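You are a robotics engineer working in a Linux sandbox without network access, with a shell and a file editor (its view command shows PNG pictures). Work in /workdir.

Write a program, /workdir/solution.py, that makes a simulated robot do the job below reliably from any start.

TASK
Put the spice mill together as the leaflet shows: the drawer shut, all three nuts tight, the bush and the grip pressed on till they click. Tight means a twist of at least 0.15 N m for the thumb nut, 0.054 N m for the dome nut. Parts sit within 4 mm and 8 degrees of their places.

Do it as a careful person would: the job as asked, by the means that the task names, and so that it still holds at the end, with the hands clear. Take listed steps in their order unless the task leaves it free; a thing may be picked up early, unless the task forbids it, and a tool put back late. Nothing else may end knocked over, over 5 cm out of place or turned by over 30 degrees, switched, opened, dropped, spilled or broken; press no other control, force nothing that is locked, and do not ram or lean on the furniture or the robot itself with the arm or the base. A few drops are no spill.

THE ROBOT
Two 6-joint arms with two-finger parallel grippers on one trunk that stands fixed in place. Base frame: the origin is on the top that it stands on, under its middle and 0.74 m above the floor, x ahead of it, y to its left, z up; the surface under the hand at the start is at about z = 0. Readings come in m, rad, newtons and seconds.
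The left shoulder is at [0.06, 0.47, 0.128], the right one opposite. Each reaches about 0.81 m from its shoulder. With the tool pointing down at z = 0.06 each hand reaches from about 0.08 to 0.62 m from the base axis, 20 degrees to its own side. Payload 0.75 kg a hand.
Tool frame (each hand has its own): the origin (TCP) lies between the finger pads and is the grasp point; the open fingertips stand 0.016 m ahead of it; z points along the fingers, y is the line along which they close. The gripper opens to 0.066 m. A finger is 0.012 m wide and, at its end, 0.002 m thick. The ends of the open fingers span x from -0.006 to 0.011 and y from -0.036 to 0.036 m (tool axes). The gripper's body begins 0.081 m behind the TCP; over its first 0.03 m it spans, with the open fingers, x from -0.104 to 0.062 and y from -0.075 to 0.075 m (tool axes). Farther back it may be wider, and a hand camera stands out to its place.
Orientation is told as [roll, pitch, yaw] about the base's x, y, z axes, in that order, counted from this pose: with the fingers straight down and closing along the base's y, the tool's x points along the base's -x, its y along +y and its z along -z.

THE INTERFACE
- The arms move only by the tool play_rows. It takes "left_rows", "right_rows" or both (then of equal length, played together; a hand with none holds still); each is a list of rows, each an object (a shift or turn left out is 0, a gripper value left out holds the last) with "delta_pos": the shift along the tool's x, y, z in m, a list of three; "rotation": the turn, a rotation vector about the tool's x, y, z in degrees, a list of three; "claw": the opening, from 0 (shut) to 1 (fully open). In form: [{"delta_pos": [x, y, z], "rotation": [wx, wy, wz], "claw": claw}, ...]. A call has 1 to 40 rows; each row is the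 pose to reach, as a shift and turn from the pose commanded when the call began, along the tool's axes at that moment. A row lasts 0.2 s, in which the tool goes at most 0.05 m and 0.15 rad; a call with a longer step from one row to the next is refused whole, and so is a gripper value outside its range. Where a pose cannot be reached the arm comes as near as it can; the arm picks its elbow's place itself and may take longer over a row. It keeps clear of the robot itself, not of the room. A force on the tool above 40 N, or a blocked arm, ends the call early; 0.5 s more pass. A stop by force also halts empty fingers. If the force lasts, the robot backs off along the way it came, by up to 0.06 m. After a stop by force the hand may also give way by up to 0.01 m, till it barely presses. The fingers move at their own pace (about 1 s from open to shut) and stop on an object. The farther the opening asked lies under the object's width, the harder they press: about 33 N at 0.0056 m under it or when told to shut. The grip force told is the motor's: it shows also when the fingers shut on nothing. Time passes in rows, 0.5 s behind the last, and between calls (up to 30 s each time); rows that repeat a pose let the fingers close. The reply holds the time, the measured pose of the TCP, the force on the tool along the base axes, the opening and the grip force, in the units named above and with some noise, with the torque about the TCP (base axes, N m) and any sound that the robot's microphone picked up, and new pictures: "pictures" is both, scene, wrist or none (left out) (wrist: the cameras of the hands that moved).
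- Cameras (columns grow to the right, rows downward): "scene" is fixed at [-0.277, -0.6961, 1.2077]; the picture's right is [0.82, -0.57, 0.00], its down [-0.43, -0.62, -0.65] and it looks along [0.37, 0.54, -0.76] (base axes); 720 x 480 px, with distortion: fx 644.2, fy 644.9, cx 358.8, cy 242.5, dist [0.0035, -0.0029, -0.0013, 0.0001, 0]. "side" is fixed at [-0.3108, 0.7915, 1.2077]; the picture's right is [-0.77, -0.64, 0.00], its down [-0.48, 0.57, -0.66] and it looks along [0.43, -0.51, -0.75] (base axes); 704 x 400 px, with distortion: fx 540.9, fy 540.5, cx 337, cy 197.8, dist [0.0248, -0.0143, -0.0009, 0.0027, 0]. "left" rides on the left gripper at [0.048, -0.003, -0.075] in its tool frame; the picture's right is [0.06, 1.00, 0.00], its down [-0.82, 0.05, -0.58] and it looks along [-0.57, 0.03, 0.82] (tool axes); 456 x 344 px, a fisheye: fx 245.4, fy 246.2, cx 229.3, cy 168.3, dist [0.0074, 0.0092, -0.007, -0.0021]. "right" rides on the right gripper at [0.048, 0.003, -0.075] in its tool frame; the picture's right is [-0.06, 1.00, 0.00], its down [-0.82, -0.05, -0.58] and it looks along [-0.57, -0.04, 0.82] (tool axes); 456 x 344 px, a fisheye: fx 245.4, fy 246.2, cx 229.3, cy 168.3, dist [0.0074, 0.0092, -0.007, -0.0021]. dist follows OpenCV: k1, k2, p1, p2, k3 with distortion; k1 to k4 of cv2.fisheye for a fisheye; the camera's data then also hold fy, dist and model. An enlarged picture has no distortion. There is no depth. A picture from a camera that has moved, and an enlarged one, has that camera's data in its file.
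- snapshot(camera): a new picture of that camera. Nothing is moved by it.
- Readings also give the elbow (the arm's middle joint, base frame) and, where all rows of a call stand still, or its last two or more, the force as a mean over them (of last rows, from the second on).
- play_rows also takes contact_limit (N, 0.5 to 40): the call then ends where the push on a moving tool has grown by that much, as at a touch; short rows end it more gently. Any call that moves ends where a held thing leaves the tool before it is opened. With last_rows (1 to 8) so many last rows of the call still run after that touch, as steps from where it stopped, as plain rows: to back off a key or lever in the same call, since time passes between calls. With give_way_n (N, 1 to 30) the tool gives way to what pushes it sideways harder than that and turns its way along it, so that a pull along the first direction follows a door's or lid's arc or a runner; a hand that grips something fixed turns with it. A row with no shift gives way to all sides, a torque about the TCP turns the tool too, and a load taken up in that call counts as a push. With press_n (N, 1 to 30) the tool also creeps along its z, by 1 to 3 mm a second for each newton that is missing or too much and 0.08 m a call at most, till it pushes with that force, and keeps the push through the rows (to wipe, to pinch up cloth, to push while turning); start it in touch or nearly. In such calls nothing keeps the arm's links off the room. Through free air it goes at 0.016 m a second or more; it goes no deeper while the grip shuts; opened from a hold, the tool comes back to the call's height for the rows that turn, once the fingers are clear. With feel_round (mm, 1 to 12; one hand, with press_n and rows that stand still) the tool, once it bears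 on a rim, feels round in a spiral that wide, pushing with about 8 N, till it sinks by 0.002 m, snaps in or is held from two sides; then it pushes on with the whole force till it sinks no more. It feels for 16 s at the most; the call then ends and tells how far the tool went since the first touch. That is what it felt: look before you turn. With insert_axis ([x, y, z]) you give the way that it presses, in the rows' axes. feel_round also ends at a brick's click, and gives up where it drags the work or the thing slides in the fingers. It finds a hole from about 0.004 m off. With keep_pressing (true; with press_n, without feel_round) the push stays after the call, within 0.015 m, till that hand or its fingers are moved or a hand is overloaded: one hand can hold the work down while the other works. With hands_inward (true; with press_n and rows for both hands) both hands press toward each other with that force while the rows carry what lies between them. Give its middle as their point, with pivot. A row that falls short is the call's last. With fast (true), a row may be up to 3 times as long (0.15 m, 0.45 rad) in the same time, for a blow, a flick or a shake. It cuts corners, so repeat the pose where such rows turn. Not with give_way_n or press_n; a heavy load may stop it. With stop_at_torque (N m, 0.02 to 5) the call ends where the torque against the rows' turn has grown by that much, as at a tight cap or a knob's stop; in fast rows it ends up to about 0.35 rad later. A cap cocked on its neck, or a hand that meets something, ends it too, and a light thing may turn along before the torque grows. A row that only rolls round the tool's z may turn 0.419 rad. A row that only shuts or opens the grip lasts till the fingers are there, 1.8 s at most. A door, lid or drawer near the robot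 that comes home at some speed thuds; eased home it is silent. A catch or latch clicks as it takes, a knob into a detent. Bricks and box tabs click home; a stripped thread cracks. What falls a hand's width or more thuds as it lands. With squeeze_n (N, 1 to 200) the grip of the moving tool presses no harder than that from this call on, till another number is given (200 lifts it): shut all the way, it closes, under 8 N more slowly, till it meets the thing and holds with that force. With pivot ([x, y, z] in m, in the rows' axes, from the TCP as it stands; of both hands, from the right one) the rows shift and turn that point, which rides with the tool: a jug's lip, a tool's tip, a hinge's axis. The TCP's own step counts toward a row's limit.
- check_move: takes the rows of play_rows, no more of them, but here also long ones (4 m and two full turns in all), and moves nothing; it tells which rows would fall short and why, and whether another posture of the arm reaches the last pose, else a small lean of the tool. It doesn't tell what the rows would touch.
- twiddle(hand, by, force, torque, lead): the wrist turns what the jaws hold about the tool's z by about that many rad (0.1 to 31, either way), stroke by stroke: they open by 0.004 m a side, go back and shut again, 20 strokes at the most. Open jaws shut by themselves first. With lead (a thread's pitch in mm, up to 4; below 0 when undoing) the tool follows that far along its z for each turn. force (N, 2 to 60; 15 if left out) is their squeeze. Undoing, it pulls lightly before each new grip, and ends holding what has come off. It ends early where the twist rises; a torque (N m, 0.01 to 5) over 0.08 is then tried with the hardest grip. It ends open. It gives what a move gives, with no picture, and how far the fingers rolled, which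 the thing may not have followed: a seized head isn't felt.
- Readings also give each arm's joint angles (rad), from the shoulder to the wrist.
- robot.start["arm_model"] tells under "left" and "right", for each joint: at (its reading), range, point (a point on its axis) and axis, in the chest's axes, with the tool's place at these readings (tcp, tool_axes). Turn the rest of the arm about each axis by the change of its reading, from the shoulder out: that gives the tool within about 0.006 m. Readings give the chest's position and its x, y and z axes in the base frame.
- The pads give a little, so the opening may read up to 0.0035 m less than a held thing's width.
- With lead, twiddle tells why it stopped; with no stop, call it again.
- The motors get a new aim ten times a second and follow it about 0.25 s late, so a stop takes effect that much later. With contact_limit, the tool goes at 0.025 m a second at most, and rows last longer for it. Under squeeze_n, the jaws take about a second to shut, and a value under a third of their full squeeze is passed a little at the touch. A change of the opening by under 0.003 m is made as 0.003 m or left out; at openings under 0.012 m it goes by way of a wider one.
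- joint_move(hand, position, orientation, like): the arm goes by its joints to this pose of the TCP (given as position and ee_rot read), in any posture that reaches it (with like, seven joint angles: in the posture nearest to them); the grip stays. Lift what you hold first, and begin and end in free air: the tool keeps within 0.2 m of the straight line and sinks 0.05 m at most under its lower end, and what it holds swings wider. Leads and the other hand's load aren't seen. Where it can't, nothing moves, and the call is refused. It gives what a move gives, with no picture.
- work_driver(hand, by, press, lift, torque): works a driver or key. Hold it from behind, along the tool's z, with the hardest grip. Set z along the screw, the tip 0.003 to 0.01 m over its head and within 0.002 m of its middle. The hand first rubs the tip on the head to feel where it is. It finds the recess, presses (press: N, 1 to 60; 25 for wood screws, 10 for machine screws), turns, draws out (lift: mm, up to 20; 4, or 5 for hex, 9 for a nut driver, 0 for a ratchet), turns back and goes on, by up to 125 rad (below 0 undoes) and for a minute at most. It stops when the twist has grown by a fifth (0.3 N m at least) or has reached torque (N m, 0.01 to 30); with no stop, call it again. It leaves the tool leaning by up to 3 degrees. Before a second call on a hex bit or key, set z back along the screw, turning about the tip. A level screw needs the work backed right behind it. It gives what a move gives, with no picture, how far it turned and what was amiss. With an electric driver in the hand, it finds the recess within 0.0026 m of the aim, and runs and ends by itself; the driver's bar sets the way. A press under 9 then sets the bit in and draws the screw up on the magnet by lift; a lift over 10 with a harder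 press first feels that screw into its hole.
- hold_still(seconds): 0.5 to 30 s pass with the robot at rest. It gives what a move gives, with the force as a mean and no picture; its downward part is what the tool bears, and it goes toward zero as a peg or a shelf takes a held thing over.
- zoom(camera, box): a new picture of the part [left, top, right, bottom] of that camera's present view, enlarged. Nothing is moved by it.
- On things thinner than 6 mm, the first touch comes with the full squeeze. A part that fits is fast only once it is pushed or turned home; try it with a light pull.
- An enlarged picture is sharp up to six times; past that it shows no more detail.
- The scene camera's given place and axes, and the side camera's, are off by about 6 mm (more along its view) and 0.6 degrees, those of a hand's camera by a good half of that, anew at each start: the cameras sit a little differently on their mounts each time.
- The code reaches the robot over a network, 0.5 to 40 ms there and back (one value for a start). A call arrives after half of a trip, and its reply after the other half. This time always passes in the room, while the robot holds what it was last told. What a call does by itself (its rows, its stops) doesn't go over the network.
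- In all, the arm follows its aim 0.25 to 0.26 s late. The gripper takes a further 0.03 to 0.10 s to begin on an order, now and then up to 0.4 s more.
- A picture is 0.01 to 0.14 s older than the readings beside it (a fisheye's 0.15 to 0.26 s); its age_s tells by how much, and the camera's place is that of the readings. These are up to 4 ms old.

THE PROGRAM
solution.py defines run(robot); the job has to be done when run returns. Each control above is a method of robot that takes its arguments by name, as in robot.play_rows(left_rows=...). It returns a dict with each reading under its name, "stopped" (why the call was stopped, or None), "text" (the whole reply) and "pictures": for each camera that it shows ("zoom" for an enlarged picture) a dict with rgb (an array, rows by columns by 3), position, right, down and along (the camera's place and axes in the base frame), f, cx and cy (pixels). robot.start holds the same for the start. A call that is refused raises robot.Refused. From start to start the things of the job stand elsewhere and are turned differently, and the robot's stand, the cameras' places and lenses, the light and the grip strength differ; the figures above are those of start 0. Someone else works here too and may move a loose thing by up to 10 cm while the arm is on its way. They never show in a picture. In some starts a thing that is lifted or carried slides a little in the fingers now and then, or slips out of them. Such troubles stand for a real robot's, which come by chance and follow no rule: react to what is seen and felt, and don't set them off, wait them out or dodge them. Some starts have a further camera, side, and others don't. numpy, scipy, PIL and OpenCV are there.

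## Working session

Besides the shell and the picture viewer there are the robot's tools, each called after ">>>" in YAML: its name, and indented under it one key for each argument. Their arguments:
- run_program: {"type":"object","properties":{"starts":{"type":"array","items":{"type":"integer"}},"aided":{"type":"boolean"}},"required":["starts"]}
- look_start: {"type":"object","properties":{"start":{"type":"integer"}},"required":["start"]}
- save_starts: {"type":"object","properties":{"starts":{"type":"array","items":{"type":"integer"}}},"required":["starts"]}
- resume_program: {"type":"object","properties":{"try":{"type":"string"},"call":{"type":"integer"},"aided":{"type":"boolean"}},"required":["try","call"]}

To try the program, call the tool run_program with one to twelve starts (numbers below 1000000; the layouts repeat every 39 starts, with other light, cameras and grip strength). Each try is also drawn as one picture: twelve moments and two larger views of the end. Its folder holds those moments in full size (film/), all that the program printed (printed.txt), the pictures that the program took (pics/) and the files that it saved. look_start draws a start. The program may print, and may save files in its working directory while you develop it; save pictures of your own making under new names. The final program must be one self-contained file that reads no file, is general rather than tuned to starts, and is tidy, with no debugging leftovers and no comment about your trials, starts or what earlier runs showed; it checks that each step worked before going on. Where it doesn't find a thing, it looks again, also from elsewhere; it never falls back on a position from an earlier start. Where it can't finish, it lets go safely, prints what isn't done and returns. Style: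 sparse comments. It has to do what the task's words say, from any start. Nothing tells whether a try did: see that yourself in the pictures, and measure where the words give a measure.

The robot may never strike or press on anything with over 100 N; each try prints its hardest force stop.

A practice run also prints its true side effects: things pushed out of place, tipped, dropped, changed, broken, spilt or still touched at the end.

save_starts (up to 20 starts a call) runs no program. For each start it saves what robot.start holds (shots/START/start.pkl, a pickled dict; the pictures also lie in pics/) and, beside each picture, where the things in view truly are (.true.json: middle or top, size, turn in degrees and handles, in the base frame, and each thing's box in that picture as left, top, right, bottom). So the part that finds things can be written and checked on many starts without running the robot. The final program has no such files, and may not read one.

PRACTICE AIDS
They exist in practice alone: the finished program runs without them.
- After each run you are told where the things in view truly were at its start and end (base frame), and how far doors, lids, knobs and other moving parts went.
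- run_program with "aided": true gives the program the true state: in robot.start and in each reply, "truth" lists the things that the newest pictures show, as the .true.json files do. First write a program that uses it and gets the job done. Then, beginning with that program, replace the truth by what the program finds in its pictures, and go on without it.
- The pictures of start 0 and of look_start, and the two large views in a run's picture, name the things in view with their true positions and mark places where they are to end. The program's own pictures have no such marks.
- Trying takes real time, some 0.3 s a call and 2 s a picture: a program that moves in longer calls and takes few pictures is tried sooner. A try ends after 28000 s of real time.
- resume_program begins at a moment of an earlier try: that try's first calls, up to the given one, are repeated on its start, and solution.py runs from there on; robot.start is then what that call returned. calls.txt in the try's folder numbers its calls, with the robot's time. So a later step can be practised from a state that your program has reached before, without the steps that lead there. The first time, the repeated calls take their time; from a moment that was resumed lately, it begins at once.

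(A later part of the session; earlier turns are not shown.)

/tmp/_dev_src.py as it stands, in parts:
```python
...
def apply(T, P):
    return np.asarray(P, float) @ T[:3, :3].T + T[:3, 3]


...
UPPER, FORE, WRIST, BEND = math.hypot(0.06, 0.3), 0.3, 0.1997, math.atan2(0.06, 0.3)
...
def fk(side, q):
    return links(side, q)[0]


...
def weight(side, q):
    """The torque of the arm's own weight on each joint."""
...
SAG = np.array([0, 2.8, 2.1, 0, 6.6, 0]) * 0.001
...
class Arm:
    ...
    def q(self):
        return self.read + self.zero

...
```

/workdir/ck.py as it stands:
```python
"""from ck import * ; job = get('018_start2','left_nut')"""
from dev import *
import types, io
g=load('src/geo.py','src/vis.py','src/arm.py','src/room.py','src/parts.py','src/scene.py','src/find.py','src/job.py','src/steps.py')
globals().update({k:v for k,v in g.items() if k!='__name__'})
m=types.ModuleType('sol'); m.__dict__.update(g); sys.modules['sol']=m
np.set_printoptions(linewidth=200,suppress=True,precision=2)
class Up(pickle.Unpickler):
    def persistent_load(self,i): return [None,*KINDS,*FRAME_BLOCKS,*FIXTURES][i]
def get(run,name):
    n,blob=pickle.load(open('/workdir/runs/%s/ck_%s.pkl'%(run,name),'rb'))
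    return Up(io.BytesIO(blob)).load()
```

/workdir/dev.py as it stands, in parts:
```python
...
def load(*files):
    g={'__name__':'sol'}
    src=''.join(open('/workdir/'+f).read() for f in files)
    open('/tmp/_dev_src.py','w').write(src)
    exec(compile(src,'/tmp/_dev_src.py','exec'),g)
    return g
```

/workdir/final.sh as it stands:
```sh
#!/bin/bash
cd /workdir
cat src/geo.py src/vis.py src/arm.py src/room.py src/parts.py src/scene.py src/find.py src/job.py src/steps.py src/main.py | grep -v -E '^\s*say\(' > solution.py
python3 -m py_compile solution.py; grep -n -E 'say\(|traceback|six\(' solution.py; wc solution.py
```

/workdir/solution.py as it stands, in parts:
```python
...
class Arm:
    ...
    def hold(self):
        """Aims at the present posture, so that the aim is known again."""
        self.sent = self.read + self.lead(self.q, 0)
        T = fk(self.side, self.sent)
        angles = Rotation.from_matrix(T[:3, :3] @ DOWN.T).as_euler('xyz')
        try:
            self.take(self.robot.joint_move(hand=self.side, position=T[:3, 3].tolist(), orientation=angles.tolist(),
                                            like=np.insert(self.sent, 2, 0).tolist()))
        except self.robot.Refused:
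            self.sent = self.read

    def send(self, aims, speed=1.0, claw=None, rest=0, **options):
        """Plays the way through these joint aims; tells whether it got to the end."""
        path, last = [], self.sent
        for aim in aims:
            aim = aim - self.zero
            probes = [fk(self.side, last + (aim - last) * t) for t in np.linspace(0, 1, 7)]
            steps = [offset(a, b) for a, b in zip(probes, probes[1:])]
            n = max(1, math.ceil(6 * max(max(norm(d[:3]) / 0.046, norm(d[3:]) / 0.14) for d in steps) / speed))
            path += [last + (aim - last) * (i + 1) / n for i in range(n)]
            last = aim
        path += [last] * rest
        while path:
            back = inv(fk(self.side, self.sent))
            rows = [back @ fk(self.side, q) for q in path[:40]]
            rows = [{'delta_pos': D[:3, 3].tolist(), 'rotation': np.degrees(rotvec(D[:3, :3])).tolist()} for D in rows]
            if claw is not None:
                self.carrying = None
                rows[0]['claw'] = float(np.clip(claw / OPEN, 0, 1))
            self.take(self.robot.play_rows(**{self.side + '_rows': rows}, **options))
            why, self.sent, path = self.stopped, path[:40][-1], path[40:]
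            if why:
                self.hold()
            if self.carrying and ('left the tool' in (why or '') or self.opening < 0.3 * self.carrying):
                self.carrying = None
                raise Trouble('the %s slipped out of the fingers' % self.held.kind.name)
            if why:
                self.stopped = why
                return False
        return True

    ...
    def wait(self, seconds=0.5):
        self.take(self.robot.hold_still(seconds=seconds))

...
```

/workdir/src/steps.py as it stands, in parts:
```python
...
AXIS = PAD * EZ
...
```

```bash
cd /workdir && cat > t88.py <<'E'
from ck import *
import sys
L=pickle.load(open('runs/%s/log.pkl'%sys.argv[1],'rb')); a,b=int(sys.argv[2]),int(sys.argv[3])
np.set_printoptions(precision=1,suppress=True,linewidth=220)
for m in L:
    if m['tag']=='move' and a<=m['n']<=b:
        s=m['side']; q=m['read']+m['zero']; 
        print(m['n'],s[0],'tip',apply(m['T'],AXIS)*1000,'aimz %.1f'%(1000*(apply(fk(s,m['sent']),AXIS)-apply(fk(s,m['read']),AXIS))[2]),'sent-read',(m['sent']-m['read'])*1000,'sag',-SAG[[1,2,4]]*weight(s,q)[[1,2,4]]*1000,'q2-B %.2f q5 %.2f'%(q[2]-BEND,q[5]),'F',m['f'],'op %.1f'%(m['opening']*1000))
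E
python3 t88.py 049_start249 176 197
```

```text
176 r tip [ -4.3  -9.5 208. ] aimz 17.2 sent-read [ -1.7 -30.6  -3.    0.4  -2.    0.6] sag [-21.8  -6.8  -0.1] q2-B 0.39 q5 2.50 F [3.9 5.7 2.2] op 30.1
177 r tip [ -9.2 -17.8 238.3] aimz 8.0 sent-read [ -2.4   3.2 -34.5   3.7  12.8   3. ] sag [-21.6  -6.5  -0.1] q2-B 0.24 q5 2.50 F [-2.7 -5.9 -3.2] op 30.1
178 r tip [  0.9  -0.8 224.1] aimz 19.6 sent-read [  2.8 -31.1  -8.9   0.9   2.   -2.9] sag [-21.9  -7.1  -1.1] q2-B 0.38 q5 -0.00 F [4.8 6.8 4.1] op 30.1
179 r tip [ -0.9  -0.3 190. ] aimz 8.4 sent-read [  1.8  -6.7 -15.7   1.2  -0.1   3. ] sag [-22.6  -7.1  -0.7] q2-B 0.37 q5 0.00 F [-4.  -6.8 -2.1] op 30.1
180 r tip [ -0.    0.7 186.9] aimz 11.4 sent-read [  1.6 -16.7  -7.5   2.7  -1.8  -4. ] sag [-22.4  -6.8  -0. ] q2-B 0.36 q5 -2.49 F [-1.8 -1.4 -1.3] op 30.1
181 r tip [  0.4   2.  186.7] aimz 12.9 sent-read [  1.2 -29.8  11.4   1.2  -8.4  -3.9] sag [-22.5  -6.8  -0. ] q2-B 0.34 q5 -2.49 F [2.3 4.5 1.7] op 30.1
182 r tip [  0.1   1.2 181.6] aimz 19.4 sent-read [  0.7 -37.2   2.9   0.8  -3.   -3.9] sag [-22.6  -6.8   0. ] q2-B 0.36 q5 -2.49 F [4.4 6.5 4.4] op 30.1
183 r tip [ -0.9   0.  184.6] aimz 20.9 sent-read [ -0.5 -31.4 -13.3   0.8   3.5  -3.2] sag [-22.5  -6.8   0. ] q2-B 0.34 q5 -2.50 F [4.8 7.1 2.8] op 30.1
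184 r tip [ -0.8  -0.2 190.1] aimz 18.1 sent-read [ -1.4 -28.3  -9.    1.8  -0.6  -3.8] sag [-22.6  -6.8   0. ] q2-B 0.31 q5 -2.49 F [4.  6.5 3. ] op 30.1
185 r tip [  0.8  -1.2 194.2] aimz 14.0 sent-read [  2.1 -25.6  -0.1   1.9  -5.1   8.9] sag [-22.5  -6.7  -0. ] q2-B 0.30 q5 2.49 F [3.1 3.7 1.6] op 20.5
186 r tip [  0.3  -1.8 200.1] aimz 8.1 sent-read [  2.1 -21.2  12.3   1.3 -13.5  -3.2] sag [-22.4  -6.7  -0. ] q2-B 0.28 q5 -2.49 F [-1.3 -1.5 -0.6] op 29.5
187 r tip [  1.   -0.5 181.1] aimz 19.8 sent-read [  1.5 -41.2   9.3   1.6 -12.9  -3.1] sag [-22.6  -6.8   0.1] q2-B 0.35 q5 -2.49 F [5.  7.  2.9] op 29.5
188 r tip [  0.5  -1.3 189.1] aimz 16.0 sent-read [  1.3 -30.1   1.8   1.6  -8.2  -1.5] sag [-22.5  -6.8   0. ] q2-B 0.33 q5 -2.49 F [2.9 6.6 2.8] op 29.5
189 r tip [  0.7  -0.6 192. ] aimz 13.0 sent-read [  2.2 -25.5   3.2  -1.5  -4.2   6.4] sag [-22.5  -6.8  -0. ] q2-B 0.33 q5 2.49 F [-0.8 -1.9 -6.5] op 21.1
190 r tip [  0.2  -0.7 184.9] aimz 20.1 sent-read [  1.  -27.9 -16.7  -0.1   4.9  -3.1] sag [-22.5  -6.8   0. ] q2-B 0.35 q5 -2.49 F [4.2 7.5 2.8] op 29.9
191 r tip [  0.7  -0.1 186.9] aimz 19.4 sent-read [  0.9 -41.1  10.5  -0.8 -12.3  -3.8] sag [-22.6  -6.8   0.1] q2-B 0.30 q5 -2.49 F [5.2 7.1 2.3] op 29.9
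192 r tip [  0.6  -1.  190.8] aimz 15.5 sent-read [ -0.1 -22.7 -10.5   4.1   0.8   5.9] sag [-22.5  -6.8   0. ] q2-B 0.32 q5 2.49 F [-1.1 -4.4 -8.4] op 21.2
193 r tip [  0.2  -0.8 185.8] aimz 20.5 sent-read [  0.8 -23.4 -26.7  -0.4   9.8  -5.6] sag [-22.5  -6.8   0. ] q2-B 0.34 q5 -2.49 F [2.6 6.2 1.2] op 29.9
194 r tip [  0.8  -0.6 192.4] aimz 13.9 sent-read [  1.1 -29.7   8.2   0.5  -9.6   5. ] sag [-22.5  -6.8  -0. ] q2-B 0.30 q5 2.49 F [3.6 4.9 1.3] op 20.5
195 r tip [  0.8  -0.2 187.2] aimz 19.0 sent-read [  1.3 -28.9 -11.4  -0.7   3.6  -6.4] sag [-22.6  -6.8   0. ] q2-B 0.32 q5 -2.49 F [3.6 5.3 2.1] op 29.5
197 r tip [ -0.4   1.6 191.9] aimz 14.4 sent-read [  0.4 -22.9  -6.4  -2.   -0.    6.3] sag [-22.5  -6.8  -0.1] q2-B 0.31 q5 2.25 F [-3.  -5.1 -8.2] op 20.9
```

```bash
cd /workdir && ./final.sh && cp solution.py old/solution_final_b.py && diff old/solution_final_a.py solution.py; awk 'length>140' solution.py | wc -l; python3 -m pyflakes solution.py 2>&1 | head; md5sum solution.py
```

```text
  2410  15820 119393 solution.py
2139,2140d2138
<                 arm.roll(STROKE - arm.wound, squeeze_n=10, stop_at_torque=0.1)
<                 arm.relax()
2143c2141,2142
<                 return
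---
>                 arm.roll(STROKE - arm.wound, squeeze_n=10, stop_at_torque=0.1)
>                 return arm.relax()
2154a2154,2167
>     def wind_back(self, centre, height):
>         """Brings the open fingers round the newest nut for a stroke, from above if they have lost it; gives the tool's pose."""
>         arm, nut = self.nut
>         T, wide = self.over_nut(arm, centre, height), nut.kind.width + 0.008
>         if norm(arm.error(T, AXIS)[0] / [8, 8, 14]) > MM:
>             arm.claw(wide)
>             self.rise(arm, 0.03)
>             self.travel(arm, arm.solve(self.over_nut(arm, centre, 40)))
>             arm.go(arm.line(T), speed=0.4)
>         arm.roll(-STROKE - arm.wound, claw=wide)
>         if norm(arm.error(T, AXIS)[0] / [1.5, 1.5, 2]) > MM:
>             arm.settle(T @ pose(rz(arm.wound)), AXIS, np.array([1, 1, 1.8]), 1.5, 0.008 * EZ)
>         return T
> 
2158c2171
<         seat, wide, stops = nut.T[:3, 3], nut.kind.width + 0.008, 0
---
>         seat, stops, misses = nut.T[:3, 3], 0, 0
2162,2168c2175
<             T = self.over_nut(arm, centre, floor + max(0, 4.5 - 0.18 * nut.turned))
<             if norm(arm.error(T, AXIS)[0]) > 0.02:
<                 self.travel(arm, arm.solve(self.over_nut(arm, centre, 40)), claw=wide)
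<                 arm.go(arm.line(T), speed=0.4)
<             arm.roll(-STROKE - arm.wound, claw=wide)
<             if norm(arm.error(T, AXIS)[0] / [1.5, 1.5, 2]) > MM:
<                 arm.settle(T @ pose(rz(arm.wound)), AXIS, np.array([1, 1, 1.8]), 1.5, 0.008 * EZ)
---
>             T = self.wind_back(centre, floor + max(0, 4.5 - 0.18 * nut.turned))
2171c2178,2179
<             if arm.opening < nut.kind.width / 3 and nut.turned < 10 and 'left the tool' not in (arm.stopped or ''):
---
>             misses = misses + 1 if arm.opening < nut.kind.width / 3 and norm(arm.error(T, AXIS)[0]) < 0.008 else 0
>             if misses == 3:
2182c2190
<             arm.roll(-arm.wound, claw=wide)
---
>             arm.roll(-arm.wound, claw=nut.kind.width + 0.008)
2267c2275
<     def wind(self, arm, angle):
---
>     def wind(self, angle):
2269,2273c2277,2283
<         while angle > 2 * DEG:
<             arm.roll(-STROKE - arm.wound, claw=DOME_NUT.width + 0.008)
<             start = arm.wound
<             arm.roll(min(angle, 2 * STROKE), 1.0, claw=0, squeeze_n=10, rest=1)
<             angle -= arm.wound - start
---
>         arm, nut = self.nut
>         for _ in range(6):
>             if angle > 2 * DEG:
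>                 self.wind_back(nut.T[:3, 3], 4)
>                 start = arm.wound
>                 arm.roll(min(angle, 2 * STROKE), 1.0, claw=0, squeeze_n=10, rest=1)
>                 angle -= arm.wound - start
2315c2325
<         self.wind(arm, (rest - AWAY) % (2 * math.pi))
---
>         self.wind((rest - AWAY) % (2 * math.pi))
0
python3.13: No module named pyflakes
14185ef92b302a4d4050e241dba2fad9  solution.py
```

>>> run_program:
  starts: [314,315,317,318,323,324,328,336,342,344,345,347]
  aided: false

```text
start 314: the program ran to its end; ended at 1283 s after 828 calls; force stops 0; side effects: none; picture: runs/050_start314/film.png
truly, at the start (base frame, m): mill drawer middle [0.07, 0.189, 0.021], turned 162.0 degrees; grinding spindle middle [0.171, 0.335, 0.01], turned -41.0 degrees; grinding ring middle [0.423, 0.445, 0.01], turned -176.0 degrees; brass hopper middle [0.395, 0.211, 0.018], turned -148.0 degrees; mill bridge middle [0.277, 0.413, 0.006], turned -68.0 degrees; spacer middle [0.284, -0.02, 0.006], turned -45.0 degrees; notched collar middle [0.43, -0.03, 0.005], turned -30.0 degrees; mill crank middle [0.13, 0.006, 0.012], turned 45.0 degrees; thumb nut middle [0.201, 0.231, 0.007], turned 101.0 degrees; thumb nut middle [0.363, 0.053, 0.007], turned 32.0 degrees; nylon bush middle [0.351, -0.052, 0.009], turned -8.0 degrees; dome nut middle [0.159, -0.249, 0.01], turned -153.0 degrees; crank grip middle [0.29, 0.045, 0.013], turned -127.0 degrees; spindle block middle [0.395, 0.35, 0.011], turned -90.0 degrees
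truly, at the end (base frame, m): mill drawer middle [0.263, 0.15, 0.033], turned -90.0 degrees; grinding spindle middle [0.285, 0.15, 0.125], turned -90.0 degrees; grinding ring middle [0.285, 0.149, 0.097], turned 20.0 degrees; brass hopper middle [0.285, 0.149, 0.112], turned -89.0 degrees; mill bridge middle [0.285, 0.149, 0.137], turned -90.0 degrees; spacer middle [0.285, 0.149, 0.157], turned -51.0 degrees; notched collar middle [0.285, 0.149, 0.167], turned -69.0 degrees; mill crank middle [0.286, 0.11, 0.181], turned -90.0 degrees; thumb nut middle [0.285, 0.212, 0.147], turned -162.0 degrees; thumb nut middle [0.285, 0.088, 0.147], turned 4.0 degrees; nylon bush middle [0.285, 0.149, 0.143], turned -28.0 degrees; dome nut middle [0.286, 0.149, 0.193], turned -91.0 degrees; crank grip middle [0.286, 0.068, 0.193], turned 11.0 degrees; spindle block middle [0.395, 0.35, 0.011], turned -90.0 degrees
The spice mill is together.

start 315: the program ran to its end; ended at 1354 s after 895 calls; force stops 0; side effects: none; picture: runs/050_start315/film.png
truly, at the start (base frame, m): mill drawer middle [0.164, 0.177, 0.021], turned -137.0 degrees; grinding spindle middle [0.444, -0.021, 0.01], turned -32.0 degrees; grinding ring middle [0.245, 0.306, 0.01], turned -11.0 degrees; brass hopper middle [0.346, 0.197, 0.018], turned 5.0 degrees; mill bridge middle [0.466, 0.344, 0.006], turned -64.0 degrees; spacer middle [0.426, -0.35, 0.006], turned 101.0 degrees; notched collar middle [0.218, 0.037, 0.005], turned 96.0 degrees; mill crank middle [0.489, 0.095, 0.012], turned -98.0 degrees; thumb nut middle [0.27, -0.418, 0.007], turned -121.0 degrees; thumb nut middle [0.356, -0.216, 0.007], turned 102.0 degrees; nylon bush middle [0.15, 0.03,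 0.009], turned 56.0 degrees; dome nut middle [0.296, -0.234, 0.01], turned -37.0 degrees; crank grip middle [0.47, -0.043, 0.013], turned 118.0 degrees; spindle block middle [0.445, 0.2, 0.011], turned -90.0 degrees; leaflet middle [0.656, 0.076, 0.133], turned -88.0 degrees
truly, at the end (base frame, m): mill drawer middle [0.313, 0.001, 0.033], turned -90.0 degrees; grinding spindle middle [0.335, 0.0, 0.125], turned -91.0 degrees; grinding ring middle [0.336, 0.0, 0.097], turned -108.0 degrees; brass hopper middle [0.336, -0.001, 0.112], turned 137.0 degrees; mill bridge middle [0.336, 0.0, 0.137], turned -90.0 degrees; spacer middle [0.336, 0.0, 0.157], turned 34.0 degrees; notched collar middle [0.336, -0.001, 0.167], turned 103.0 degrees; mill crank middle [0.335, -0.04, 0.181], turned -91.0 degrees; thumb nut middle [0.335, -0.062, 0.147], turned 67.0 degrees; thumb nut middle [0.335, 0.062, 0.147], turned -166.0 degrees; nylon bush middle [0.336, 0.0, 0.143], turned 42.0 degrees; dome nut middle [0.336, -0.001, 0.193], turned 28.0 degrees; crank grip middle [0.335, -0.082, 0.193], turned -24.0 degrees; spindle block middle [0.445, 0.2, 0.011], turned -90.0 degrees
The spice mill is together.

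start 317: the program ran to its end; ended at 1674 s after 1140 calls; force stops 0; side effects: none; picture: runs/050_start317/film.png
truly, at the start (base frame, m): mill drawer middle [0.204, 0.21, 0.021], turned 27.0 degrees; grinding spindle middle [0.307, 0.281, 0.01], turned 14.0 degrees; grinding ring middle [0.137, 0.323, 0.01], turned 172.0 degrees; brass hopper middle [0.022, 0.121, 0.018], turned 101.0 degrees; mill bridge middle [0.273, 0.414, 0.006], turned 3.0 degrees; spacer middle [0.234, -0.075, 0.006], turned -71.0 degrees; notched collar middle [0.317, -0.124, 0.005], turned -177.0 degrees; mill crank middle [0.407, -0.04, 0.012], turned 6.0 degrees; thumb nut middle [0.183, -0.21, 0.007], turned 17.0 degrees; thumb nut middle [0.251, -0.161, 0.007], turned 81.0 degrees; nylon bush middle [0.432, -0.109, 0.009], turned -98.0 degrees; dome nut middle [0.323, -0.397, 0.01], turned 146.0 degrees; crank grip middle [0.348, -0.178, 0.013], turned -169.0 degrees; spindle block middle [0.395, 0.25, 0.011], turned -90.0 degrees; leaflet middle [0.616, -0.028, 0.133], turned -82.0 degrees
truly, at the end (base frame, m): mill drawer middle [0.263, 0.051, 0.033], turned -90.0 degrees; grinding spindle middle [0.285, 0.05, 0.125], turned -90.0 degrees; grinding ring middle [0.285, 0.049, 0.097], turned 33.0 degrees; brass hopper middle [0.286, 0.049, 0.112], turned -92.0 degrees; mill bridge middle [0.285, 0.05, 0.137], turned 91.0 degrees; spacer middle [0.286, 0.05, 0.157], turned -152.0 degrees; notched collar middle [0.285, 0.049, 0.167], turned 80.0 degrees; mill crank middle [0.285, 0.01, 0.181], turned -90.0 degrees; thumb nut middle [0.285, -0.012, 0.147], turned -156.0 degrees; thumb nut middle [0.285, 0.112, 0.147], turned 157.0 degrees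; nylon bush middle [0.285, 0.05, 0.143], turned -66.0 degrees; dome nut middle [0.285, 0.049, 0.193], turned -150.0 degrees; crank grip middle [0.285, -0.031, 0.193], turned -92.0 degrees; spindle block middle [0.395, 0.253, 0.011], turned -90.0 degrees
The spice mill is together.

start 318: the program ran to its end; ended at 1315 s after 852 calls; force stops 0; side effects: none; picture: runs/050_start318/film.png
truly, at the start (base frame, m): mill drawer middle [0.172, 0.019, 0.021], turned 135.0 degrees; grinding spindle middle [0.303, 0.516, 0.016], turned -54.0 degrees; grinding ring middle [0.426, 0.396, 0.01], turned -21.0 degrees; brass hopper middle [0.121, 0.226, 0.018], turned -175.0 degrees; mill bridge middle [0.263, 0.486, 0.006], turned -55.0 degrees; spacer middle [0.107, -0.089, 0.006], turned 23.0 degrees; notched collar middle [0.471, -0.01, 0.005], turned -162.0 degrees; mill crank middle [0.206, -0.277, 0.012], turned 177.0 degrees; thumb nut middle [0.456, -0.107, 0.007], turned 0.0 degrees; thumb nut middle [0.182, -0.101, 0.007], turned 30.0 degrees; nylon bush middle [0.158, -0.193, 0.009], turned 3.0 degrees; dome nut middle [0.259, -0.127, 0.01], turned -26.0 degrees; crank grip middle [0.265, -0.178, 0.013], turned -164.0 degrees; spindle block middle [0.445, 0.2, 0.011], turned -90.0 degrees
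truly, at the end (base frame, m): mill drawer middle [0.313, -0.001, 0.033], turned -90.0 degrees; grinding spindle middle [0.335, -0.001, 0.125], turned 0.0 degrees; grinding ring middle [0.336, 0.0, 0.097], turned 9.0 degrees; brass hopper middle [0.336, -0.001, 0.112], turned 17.0 degrees; mill bridge middle [0.335, -0.001, 0.137], turned 90.0 degrees; spacer middle [0.336, -0.001, 0.157], turned 46.0 degrees; notched collar middle [0.336, -0.001, 0.167], turned 152.0 degrees; mill crank middle [0.336, -0.041, 0.181], turned -90.0 degrees; thumb nut middle [0.335, 0.062, 0.147], turned 72.0 degrees; thumb nut middle [0.335, -0.062, 0.147], turned -153.0 degrees; nylon bush middle [0.335, -0.001, 0.143], turned -101.0 degrees; dome nut middle [0.336, -0.002, 0.193], turned -97.0 degrees; crank grip middle [0.336, -0.082, 0.193], turned -146.0 degrees; spindle block middle [0.445, 0.2, 0.011], turned -90.0 degrees
The spice mill is together.

start 323: the program ran to its end; ended at 1757 s after 1262 calls; force stops 8, the hardest at 43 N; side effects: none; picture: runs/050_start323/film.png
truly, at the start (base frame, m): mill drawer middle [0.104, 0.245, 0.021], turned -12.0 degrees; grinding spindle middle [0.483, 0.051, 0.01], turned -5.0 degrees; grinding ring middle [0.576, 0.248, 0.01], turned -54.0 degrees; brass hopper middle [0.24, 0.154, 0.018], turned 38.0 degrees; mill bridge middle [0.394, 0.411, 0.006], turned 1.0 degrees; spacer middle [0.463, -0.168, 0.006], turned -143.0 degrees; notched collar middle [0.468, -0.073, 0.005], turned -153.0 degrees; mill crank middle [0.188, -0.363, 0.012], turned -34.0 degrees; thumb nut middle [0.19, -0.111, 0.007], turned 16.0 degrees; thumb nut middle [0.381, -0.127, 0.007], turned -59.0 degrees; nylon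 bush middle [0.207, -0.055, 0.009], turned 132.0 degrees; dome nut middle [0.283, -0.219, 0.01], turned -7.0 degrees; crank grip middle [0.384, -0.251, 0.013], turned 137.0 degrees; spindle block middle [0.445, 0.2, 0.011], turned -90.0 degrees; leaflet middle [0.636, -0.062, 0.133], turned -91.0 degrees
truly, at the end (base frame, m): mill drawer middle [0.313, -0.001, 0.033], turned -90.0 degrees; grinding spindle middle [0.335, 0.001, 0.125], turned -86.0 degrees; grinding ring middle [0.335, 0.0, 0.097], turned -106.0 degrees; brass hopper middle [0.336, 0.001, 0.112], turned 17.0 degrees; mill bridge middle [0.335, 0.001, 0.137], turned -89.0 degrees; spacer middle [0.335, 0.0, 0.157], turned -142.0 degrees; notched collar middle [0.334, 0.0, 0.167], turned 178.0 degrees; mill crank middle [0.296, -0.004, 0.182], turned -173.0 degrees; thumb nut middle [0.335, -0.062, 0.147], turned -156.0 degrees; thumb nut middle [0.335, 0.062, 0.147], turned -53.0 degrees; nylon bush middle [0.335, 0.001, 0.143], turned 140.0 degrees; dome nut middle [0.334, 0.001, 0.193], turned -89.0 degrees; crank grip middle [0.543, -0.291, 0.013], turned 40.0 degrees; spindle block middle [0.445, 0.2, 0.011], turned -90.0 degrees
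Stopped: the grip does not click. Not done: press grip, aim crank, withdraw.

start 324: the program ran to its end; ended at 1298 s after 862 calls; force stops 0; side effects: none; picture: runs/050_start324/film.png
truly, at the start (base frame, m): mill drawer middle [0.165, -0.127, 0.021], turned -145.0 degrees; grinding spindle middle [0.371, 0.305, 0.01], turned -174.0 degrees; grinding ring middle [0.213, 0.097, 0.01], turned -172.0 degrees; brass hopper middle [0.462, 0.113, 0.018], turned -79.0 degrees; mill bridge middle [0.085, 0.122, 0.006], turned 127.0 degrees; spacer middle [0.14, -0.275, 0.006], turned -59.0 degrees; notched collar middle [0.29, -0.362, 0.005], turned 145.0 degrees; mill crank middle [0.478, -0.15, 0.012], turned 84.0 degrees; thumb nut middle [0.274, -0.538, 0.007], turned 118.0 degrees; thumb nut middle [0.426, -0.192, 0.007], turned -23.0 degrees; nylon bush middle [0.354, -0.479, 0.009], turned -103.0 degrees; dome nut middle [0.465, -0.4, 0.01], turned 8.0 degrees; crank grip middle [0.22, -0.42, 0.013], turned 55.0 degrees; split peas jar middle [0.715, 0.45, 0.09], turned -85.0 degrees
truly, at the end (base frame, m): mill drawer middle [0.313, -0.2, 0.033], turned -90.0 degrees; grinding spindle middle [0.335, -0.2, 0.125], turned -90.0 degrees; grinding ring middle [0.335, -0.201, 0.097], turned -171.0 degrees; brass hopper middle [0.335, -0.2, 0.112], turned -90.0 degrees; mill bridge middle [0.335, -0.2, 0.137], turned 90.0 degrees; spacer middle [0.335, -0.2, 0.157], turned -91.0 degrees; notched collar middle [0.335, -0.201, 0.167], turned 133.0 degrees; mill crank middle [0.336, -0.24, 0.181], turned -90.0 degrees; thumb nut middle [0.335, -0.262, 0.147], turned -84.0 degrees; thumb nut middle [0.335, -0.138, 0.147],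 turned 10.0 degrees; nylon bush middle [0.335, -0.2, 0.143], turned -59.0 degrees; dome nut middle [0.335, -0.201, 0.193], turned 36.0 degrees; crank grip middle [0.336, -0.282, 0.193], turned -68.0 degrees
The spice mill is together.

start 328: the program ran to its end; ended at 1341 s after 893 calls; force stops 0; side effects: none; picture: runs/050_start328/film.png
truly, at the start (base frame, m): mill drawer middle [0.129, -0.019, 0.021], turned 162.0 degrees; grinding spindle middle [0.285, 0.117, 0.01], turned -51.0 degrees; grinding ring middle [0.128, 0.219, 0.01], turned -178.0 degrees; brass hopper middle [0.299, 0.25, 0.018], turned -2.0 degrees; mill bridge middle [0.425, 0.403, 0.006], turned 66.0 degrees; spacer middle [0.506, -0.312, 0.006], turned -179.0 degrees; notched collar middle [0.139, -0.176, 0.005], turned 69.0 degrees; mill crank middle [0.324, -0.205, 0.012], turned -150.0 degrees; thumb nut middle [0.373, -0.287, 0.007], turned 173.0 degrees; thumb nut middle [0.493, -0.16, 0.007], turned -107.0 degrees; nylon bush middle [0.481, 0.037, 0.009], turned 100.0 degrees; dome nut middle [0.473, -0.229, 0.01], turned 138.0 degrees; crank grip middle [0.367, -0.129, 0.013], turned -8.0 degrees; spindle block middle [0.445, 0.2, 0.011], turned -90.0 degrees; leaflet middle [0.646, 0.063, 0.133], turned -86.0 degrees
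truly, at the end (base frame, m): mill drawer middle [0.313, 0.001, 0.033], turned -90.0 degrees; grinding spindle middle [0.335, 0.0, 0.125], turned -90.0 degrees; grinding ring middle [0.335, 0.001, 0.097], turned -113.0 degrees; brass hopper middle [0.335, 0.001, 0.112], turned 164.0 degrees; mill bridge middle [0.335, 0.0, 0.137], turned 90.0 degrees; spacer middle [0.335, 0.0, 0.157], turned -168.0 degrees; notched collar middle [0.335, 0.0, 0.167], turned 115.0 degrees; mill crank middle [0.335, -0.039, 0.181], turned -90.0 degrees; thumb nut middle [0.335, -0.062, 0.147], turned -6.0 degrees; thumb nut middle [0.335, 0.062, 0.147], turned -36.0 degrees; nylon bush middle [0.335, 0.0, 0.143], turned 83.0 degrees; dome nut middle [0.335, 0.0, 0.193], turned 63.0 degrees; crank grip middle [0.335, -0.081, 0.194], turned -11.0 degrees; spindle block middle [0.445, 0.2, 0.011], turned -90.0 degrees
The spice mill is together.

start 336: the program ran to its end; ended at 1839 s after 1239 calls; force stops 0; side effects: none; picture: runs/050_start336/film.png
truly, at the start (base frame, m): mill drawer middle [0.178, 0.095, 0.021], turned -176.0 degrees; grinding spindle middle [0.517, -0.066, 0.01], turned 175.0 degrees; grinding ring middle [0.248, 0.367, 0.01], turned -155.0 degrees; brass hopper middle [0.491, 0.239, 0.018], turned 14.0 degrees; mill bridge middle [0.336, 0.16, 0.006], turned -61.0 degrees; spacer middle [0.257, -0.378, 0.006], turned 68.0 degrees; notched collar middle [0.31, -0.259, 0.005], turned -159.0 degrees; mill crank middle [0.496, -0.413, 0.012], turned -137.0 degrees; thumb nut middle [0.452, -0.104, 0.007], turned 39.0 degrees; thumb nut middle [0.137, -0.245, 0.007], turned -151.0 degrees; nylon bush middle [0.436, -0.003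, 0.009], turned 168.0 degrees; dome nut middle [0.222, -0.116, 0.01], turned -22.0 degrees; crank grip middle [0.495, -0.222, 0.013], turned 46.0 degrees; spindle block middle [0.445, 0.1, 0.011], turned -90.0 degrees; leaflet middle [0.665, -0.109, 0.133], turned -85.0 degrees
truly, at the end (base frame, m): mill drawer middle [0.313, -0.099, 0.033], turned -90.0 degrees; grinding spindle middle [0.336, -0.1, 0.125], turned -90.0 degrees; grinding ring middle [0.335, -0.099, 0.097], turned 81.0 degrees; brass hopper middle [0.335, -0.099, 0.112], turned -120.0 degrees; mill bridge middle [0.336, -0.1, 0.137], turned -90.0 degrees; spacer middle [0.336, -0.1, 0.157], turned 80.0 degrees; notched collar middle [0.336, -0.101, 0.167], turned -154.0 degrees; mill crank middle [0.336, -0.139, 0.182], turned -91.0 degrees; thumb nut middle [0.335, -0.038, 0.147], turned 179.0 degrees; thumb nut middle [0.335, -0.162, 0.147], turned 28.0 degrees; nylon bush middle [0.336, -0.1, 0.143], turned 123.0 degrees; dome nut middle [0.336, -0.1, 0.193], turned -28.0 degrees; crank grip middle [0.335, -0.181, 0.194], turned 124.0 degrees
The spice mill is together.

start 342: the program ran to its end; ended at 1396 s after 993 calls; force stops 0; side effects: none; picture: runs/050_start342/film.png
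truly, at the start (base frame, m): mill drawer middle [0.32, 0.26, 0.021], turned -79.0 degrees; grinding spindle middle [0.493, 0.448, 0.01], turned 170.0 degrees; grinding ring middle [0.199, 0.187, 0.01], turned 148.0 degrees; brass hopper middle [0.223, 0.438, 0.018], turned 152.0 degrees; mill bridge middle [0.337, 0.618, 0.006], turned 98.0 degrees; spacer middle [0.228, 0.037, 0.006], turned 65.0 degrees; notched collar middle [0.227, -0.343, 0.005], turned 107.0 degrees; mill crank middle [0.396, -0.19, 0.012], turned -163.0 degrees; thumb nut middle [0.14, 0.038, 0.007], turned -94.0 degrees; thumb nut middle [0.255, -0.068, 0.007], turned -5.0 degrees; nylon bush middle [0.301, -0.165, 0.009], turned 53.0 degrees; dome nut middle [0.329, -0.321, 0.01], turned 20.0 degrees; crank grip middle [0.204, -0.202, 0.013], turned 139.0 degrees; spindle block middle [0.445, 0.3, 0.011], turned -90.0 degrees; leaflet middle [0.607, -0.003, 0.133], turned -84.0 degrees
truly, at the end (base frame, m): mill drawer middle [0.313, 0.099, 0.033], turned -90.0 degrees; grinding spindle middle [0.335, 0.099, 0.125], turned 89.0 degrees; grinding ring middle [0.336, 0.1, 0.097], turned 45.0 degrees; brass hopper middle [0.337, 0.099, 0.112], turned -59.0 degrees; mill bridge middle [0.335, 0.099, 0.137], turned -90.0 degrees; spacer middle [0.335, 0.099, 0.157], turned 28.0 degrees; notched collar middle [0.335, 0.098, 0.167], turned -179.0 degrees; mill crank middle [0.334, 0.058, 0.181], turned -91.0 degrees; thumb nut middle [0.335, 0.162, 0.147], turned -15.0 degrees; thumb nut middle [0.335, 0.038, 0.147], turned 156.0 degrees; nylon bush middle [0.335, 0.099, 0.143], turned 58.0 degrees; dome nut middle [0.335, 0.097, 0.193], turned 70.0 degrees; crank grip middle [0.333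, 0.016, 0.192], turned -70.0 degrees; spindle block middle [0.445, 0.3, 0.011], turned -90.0 degrees
The spice mill is together.

start 344: the program ran to its end; ended at 1382 s after 952 calls; force stops 0; side effects: none; picture: runs/050_start344/film.png
truly, at the start (base frame, m): mill drawer middle [0.2, 0.263, 0.021], turned -46.0 degrees; grinding spindle middle [0.315, 0.102, 0.01], turned -77.0 degrees; grinding ring middle [0.161, 0.153, 0.01], turned -156.0 degrees; brass hopper middle [0.311, 0.462, 0.018], turned -119.0 degrees; mill bridge middle [0.126, 0.025, 0.006], turned 120.0 degrees; spacer middle [0.49, -0.071, 0.006], turned -91.0 degrees; notched collar middle [0.296, -0.326, 0.005], turned -167.0 degrees; mill crank middle [0.371, -0.226, 0.012], turned 167.0 degrees; thumb nut middle [0.395, -0.161, 0.007], turned 153.0 degrees; thumb nut middle [0.199, -0.308, 0.007], turned -39.0 degrees; nylon bush middle [0.449, 0.015, 0.009], turned 43.0 degrees; dome nut middle [0.161, -0.232, 0.01], turned 69.0 degrees; crank grip middle [0.221, -0.247, 0.013], turned -165.0 degrees; spindle block middle [0.445, 0.2, 0.011], turned -90.0 degrees; leaflet middle [0.667, -0.039, 0.133], turned -96.0 degrees
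truly, at the end (base frame, m): mill drawer middle [0.313, -0.001, 0.033], turned -90.0 degrees; grinding spindle middle [0.335, 0.0, 0.125], turned 91.0 degrees; grinding ring middle [0.334, 0.001, 0.097], turned -157.0 degrees; brass hopper middle [0.335, 0.002, 0.112], turned 2.0 degrees; mill bridge middle [0.335, -0.001, 0.137], turned 90.0 degrees; notched collar middle [0.335, -0.001, 0.167], turned -57.0 degrees; mill crank middle [0.336, -0.04, 0.181], turned -89.0 degrees; thumb nut middle [0.335, 0.062, 0.147], turned -134.0 degrees; thumb nut middle [0.335, -0.062, 0.147], turned 152.0 degrees; nylon bush middle [0.335, -0.001, 0.143], turned 84.0 degrees; dome nut middle [0.335, -0.001, 0.193], turned 160.0 degrees; crank grip middle [0.337, -0.082, 0.193], turned -153.0 degrees; spindle block middle [0.445, 0.2, 0.011], turned -90.0 degrees
The spice mill is together.

start 345: the program ran to its end; ended at 1325 s after 871 calls; force stops 0; side effects: none; picture: runs/050_start345/film.png
truly, at the start (base frame, m): mill drawer middle [0.196, -0.008, 0.021], turned 102.0 degrees; grinding spindle middle [0.495, 0.184, 0.01], turned -141.0 degrees; grinding ring middle [0.243, 0.527, 0.01], turned 95.0 degrees; brass hopper middle [0.355, 0.501, 0.018], turned -64.0 degrees; mill bridge middle [0.196, 0.389, 0.006], turned -123.0 degrees; spacer middle [0.287, -0.119, 0.006], turned -114.0 degrees; notched collar middle [0.187, -0.32, 0.005], turned -45.0 degrees; mill crank middle [0.341, -0.2, 0.012], turned 105.0 degrees; thumb nut middle [0.215, 0.148, 0.007], turned 129.0 degrees; thumb nut middle [0.13, -0.253, 0.007], turned -114.0 degrees; nylon bush middle [0.447, -0.061, 0.009], turned -105.0 degrees; dome nut middle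 [0.47, 0.085, 0.01], turned -44.0 degrees; crank grip middle [0.426, -0.156, 0.013], turned 49.0 degrees; spindle block middle [0.445, 0.3, 0.011], turned -90.0 degrees; leaflet middle [0.677, 0.054, 0.133], turned -99.0 degrees
truly, at the end (base frame, m): mill drawer middle [0.312, 0.099, 0.033], turned -90.0 degrees; grinding spindle middle [0.335, 0.1, 0.125], turned -90.0 degrees; grinding ring middle [0.335, 0.101, 0.097], turned -84.0 degrees; brass hopper middle [0.335, 0.099, 0.112], turned 67.0 degrees; mill bridge middle [0.334, 0.1, 0.137], turned -90.0 degrees; notched collar middle [0.334, 0.1, 0.167], turned -141.0 degrees; mill crank middle [0.335, 0.061, 0.182], turned -89.0 degrees; thumb nut middle [0.335, 0.162, 0.147], turned -177.0 degrees; thumb nut middle [0.335, 0.038, 0.147], turned -44.0 degrees; nylon bush middle [0.334, 0.1, 0.143], turned -162.0 degrees; dome nut middle [0.334, 0.101, 0.193], turned 4.0 degrees; crank grip middle [0.335, 0.02, 0.194], turned -64.0 degrees; spindle block middle [0.445, 0.3, 0.011], turned -90.0 degrees
The spice mill is together.

start 347: the program ran to its end; ended at 1614 s after 1098 calls; force stops 0; side effects: none; picture: runs/050_start347/film.png
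truly, at the start (base frame, m): mill drawer middle [0.216, 0.336, 0.021], turned -79.0 degrees; grinding spindle middle [0.052, 0.226, 0.01], turned -103.0 degrees; grinding ring middle [0.296, 0.453, 0.01], turned -26.0 degrees; brass hopper middle [0.342, 0.198, 0.018], turned -180.0 degrees; mill bridge middle [0.126, 0.606, 0.006], turned -165.0 degrees; spacer middle [0.333, -0.121, 0.006], turned 78.0 degrees; notched collar middle [0.196, -0.017, 0.005], turned -142.0 degrees; mill crank middle [0.25, -0.109, 0.012], turned -157.0 degrees; thumb nut middle [0.084, -0.037, 0.007], turned 41.0 degrees; thumb nut middle [0.364, -0.177, 0.007], turned 149.0 degrees; nylon bush middle [0.344, 0.05, 0.009], turned -5.0 degrees; dome nut middle [0.29, -0.306, 0.01], turned -165.0 degrees; crank grip middle [0.386, -0.08, 0.013], turned 64.0 degrees; leaflet middle [0.525, 0.265, 0.133], turned -98.0 degrees; spindle block middle [0.345, 0.35, 0.011], turned -90.0 degrees
truly, at the end (base frame, m): mill drawer middle [0.213, 0.15, 0.033], turned -90.0 degrees; grinding spindle middle [0.236, 0.15, 0.125], turned 89.0 degrees; grinding ring middle [0.235, 0.15, 0.097], turned -20.0 degrees; brass hopper middle [0.235, 0.149, 0.112], turned 15.0 degrees; mill bridge middle [0.236, 0.15, 0.137], turned -90.0 degrees; spacer middle [0.236, 0.15, 0.156], turned 80.0 degrees; notched collar middle [0.236, 0.149, 0.167], turned -153.0 degrees; mill crank middle [0.235, 0.11, 0.181], turned -91.0 degrees; thumb nut middle [0.235, 0.212, 0.147], turned 126.0 degrees; thumb nut middle [0.235, 0.088, 0.147], turned -141.0 degrees; nylon bush middle [0.236, 0.15, 0.143], turned 19.0 degrees; dome nut middle [0.237, 0.149, 0.193], turned -108.0 degrees; crank grip middle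 [0.235, 0.069, 0.193], turned 177.0 degrees; spindle block middle [0.345, 0.348, 0.011], turned -92.0 degrees; leaflet middle [0.525, 0.265, 0.133], turned -98.0 degrees; cumin jar middle [0.615, -0.52, 0.046], turned -58.0 degrees
The spice mill is together.
```

```bash
cd /workdir && md5sum solution.py old/solution_final_b.py; R=runs/050_start323; awk '$2>1130' $R/calls.txt | awk '{printf "%s:%s:%s ", $1,$2,$4} END{print ""}' | sed 's/play_rows/P/g; s/hold_still/H/g; s/joint_move/J/g' | cut -c1-4200; ls $R/pics | grep png | sort -n | tail -42 | tr '\n' ' '
```

```text
14185ef92b302a4d4050e241dba2fad9  solution.py
14185ef92b302a4d4050e241dba2fad9  old/solution_final_b.py
785:1130.5:P 786:1131.4:P 787:1132.4:P 788:1133.3:P 789:1134.0:P 790:1134.8:P 791:1135.5:P 792:1136.3:P 793:1144.0:P 794:1144.8:P 795:1152.5:P 796:1153.3:P 797:1156.4:P 798:1157.2:P 799:1160.5:P 800:1161.5:P 801:1162.5:P 802:1163.4:P 803:1164.4:P 804:1165.3:P 805:1169.7:P 806:1173.3:P 807:1177.2:P 808:1180.7:P 809:1181.7:P 810:1182.6:P 811:1183.6:P 812:1187.7:P 813:1191.3:P 814:1195.4:P 815:1199.1:P 816:1200.1:P 817:1201.0:P 818:1205.5:P 819:1209.1:P 820:1210.0:P 821:1211.0:P 822:1211.9:P 823:1212.8:P 824:1219.4:P 825:1222.9:P 826:1223.9:P 827:1230.4:P 828:1233.9:P 829:1237.5:P 830:1238.3:J 831:1239.6:P 832:1244.3:P 833:1245.1:J 834:1246.2:P 835:1256.5:P 836:1259.1:P 837:1268.0:P 838:1271.8:P 839:1272.7:P 840:1273.7:P 841:1275.6:P 842:1276.3:P 843:1277.3:P 844:1278.8:P 845:1283.2:P 846:1284.6:P 847:1285.6:H 848:1285.6:zoom 849:1287.0:H 850:1287.1:zoom 851:1289.4:H 852:1289.4:zoom 853:1295.0:P 854:1296.0:H 855:1296.0:zoom 856:1298.9:P 857:1300.0:H 858:1300.0:zoom 859:1302.6:P 860:1303.6:P 861:1304.5:P 862:1305.4:P 863:1306.4:P 864:1307.3:P 865:1308.2:P 866:1309.2:P 867:1310.7:P 868:1316.8:P 869:1317.8:H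 870:1317.8:zoom 871:1319.6:H 872:1319.7:zoom 873:1323.2:H 874:1323.2:zoom 875:1324.9:P 876:1325.6:P 877:1326.6:P 878:1327.5:P 879:1328.5:P 880:1329.4:P 881:1330.3:P 882:1331.3:P 883:1332.0:P 884:1333.0:P 885:1333.7:P 886:1334.4:P 887:1335.2:P 888:1335.9:P 889:1336.9:P 890:1338.4:P 891:1339.4:P 892:1342.8:P 893:1343.8:H 894:1343.8:zoom 895:1345.0:P 896:1346.4:P 897:1347.3:P 898:1348.2:P 899:1349.2:P 900:1349.9:P 901:1351.1:P 902:1352.0:P 903:1353.0:P 904:1354.1:P 905:1355.2:P 906:1356.6:P 907:1357.3:P 908:1358.8:P 909:1361.8:P 910:1362.9:P 911:1363.9:H 912:1363.9:zoom 913:1365.3:P 914:1366.4:P 915:1367.2:P 916:1368.3:P 917:1369.3:P 918:1370.3:P 919:1371.2:P 920:1372.1:P 921:1373.1:P 922:1374.0:P 923:1375.0:P 924:1375.8:J 925:1376.5:P 926:1377.8:P 927:1378.6:P 928:1379.5:P 929:1380.5:P 930:1381.2:P 931:1382.1:P 932:1383.1:P 933:1384.2:P 934:1385.8:P 935:1386.8:H 936:1386.8:zoom 937:1388.1:P 938:1389.2:P 939:1390.1:P 940:1390.9:P 941:1392.0:P 942:1393.0:P 943:1393.9:P 944:1395.0:P 945:1396.2:P 946:1397.5:P 947:1398.8:P 948:1399.8:P 949:1401.3:P 950:1404.3:P 951:1405.5:P 952:1406.5:H 953:1406.5:zoom 954:1407.8:P 955:1409.1:P 956:1410.0:P 957:1410.8:P 958:1411.9:P 959:1412.8:P 960:1413.8:P 961:1414.7:P 962:1415.6:P 963:1416.6:P 964:1417.5:P 965:1418.6:P 966:1419.3:J 967:1420.0:P 968:1421.4:P 969:1422.1:P 970:1423.0:P 971:1424.0:P 972:1424.7:P 973:1425.7:P 974:1426.6:P 975:1427.8:P 976:1429.1:P 977:1430.1:H 978:1430.2:zoom 979:1431.3:P 980:1432.5:P 981:1433.4:P 982:1434.3:P 983:1435.1:P 984:1436.2:P 985:1437.2:P 986:1438.3:P 987:1439.4:P 988:1440.6:P 989:1441.9:P 990:1443.2:P 991:1444.6:P 992:1445.5:P 993:1447.3:P 994:1450.5:P 995:1451.6:P 996:1452.6:H 997:1452.7:zoom 998:1453.9:P 999:1455.1:P 1000:1456.0:P 1001:1457.0:P 1002:1457.9:P 1003:1458.7:P 1004:1459.8:P 1005:1460.9:P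 1006:1461.9:P 1007:1462.8:P 1008:1463.8:P 1009:1464.7:P 1010:1465.6:P 1011:1466.7:P 1012:1467.4:J 1013:1468.1:P 1014:1469.5:P 1015:1470.2:P 1016:1471.2:P 1017:1472.1:P 1018:1472.8:P 1019:1473.8:P 1020:1474.7:P 1021:1475.9:P 1022:1477.2:P 1023:1478.3:H 1024:1478.3:zoom 1025:1479.5:P 1026:1480.7:P 1027:1481.6:P 1028:1482.6:P 1029:1483.5:P 1030:1484.2:P 1031:1485.4:P 1032:1486.3:P 1033:1487.5:P 1034:1488.6:P 1035:1489.7:P 1036:1491.1:P 1037:1492.4:P 1038:1493.8:P 1039:1494.9:P 1040:1495.6:P 1041:1497.4:P 1042:1507.0:P 1043:1508.1:P 1044:1509.1:H 1045:1509.2:zoom 1046:1510.5:P 1047:1511.6:P 1048:1512.5:P 1049:1513.5:P 1050:1514.4:P 1051:1515.2:P 1052:1516.3:P 1053:1517.3:P 1054:1518.2:P 1055:1519.2:P 1056:1520.1:P 1057:1521.0:P 1058:1522.0:P 1059:1522.9:P 1060:1523.7:J 1061:1524.4:P 1062:1525.7:P 1063:1526.5:P 1064:1527.4:P 1065:1528.3:P 1066:1529.2:P 1067:1530.1:P 1068:1531.2:P 1069:1532.7:P 1070:1533.6:P 1071:1534.9:P 1072:1536.0:H 1073:1536.0:zoom 1074:1537.2:P 1075:1538.3:P 1076:1539.3:P 1077:1540.2:P 1078:1541.2:P 1079:1541.9:P 1080:1543.0:P 1081:1544.0:P 1082:1545.1:P 1083:1546.2:P 1084:1547.5:P 1085:1548.8:P 1086:1550.2:P 1087:1551.5:P 1088:1552.7:P 1089:1553.4:P 1090:1554.9:P 1091:1565.2:P 1092:1566.3:P 1093:1567.4:H 1094:1567.4:zoom 1095:1568.7:P 1096:15
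612_zoom.png 625_zoom.png 628_zoom.png 630_zoom.png 660_zoom.png 675_zoom.png 687_zoom.png 689_zoom.png 708_zoom.png 724_zoom.png 726_zoom.png 753_zoom.png 778_zoom.png 792_zoom.png 794_zoom.png 815_zoom.png 825_zoom.png 827_zoom.png 908_zoom.png 910_zoom.png 912_zoom.png 915_zoom.png 918_zoom.png 930_zoom.png 932_zoom.png 934_zoom.png 955_zoom.png 973_zoom.png 997_zoom.png 1014_zoom.png 1040_zoom.png 1059_zoom.png 1086_zoom.png 1108_zoom.png 1136_zoom.png 1158_zoom.png 1182_zoom.png 1200_zoom.png 1226_zoom.png 1247_zoom.png 1274_zoom.png 1296_zoom.png 
```

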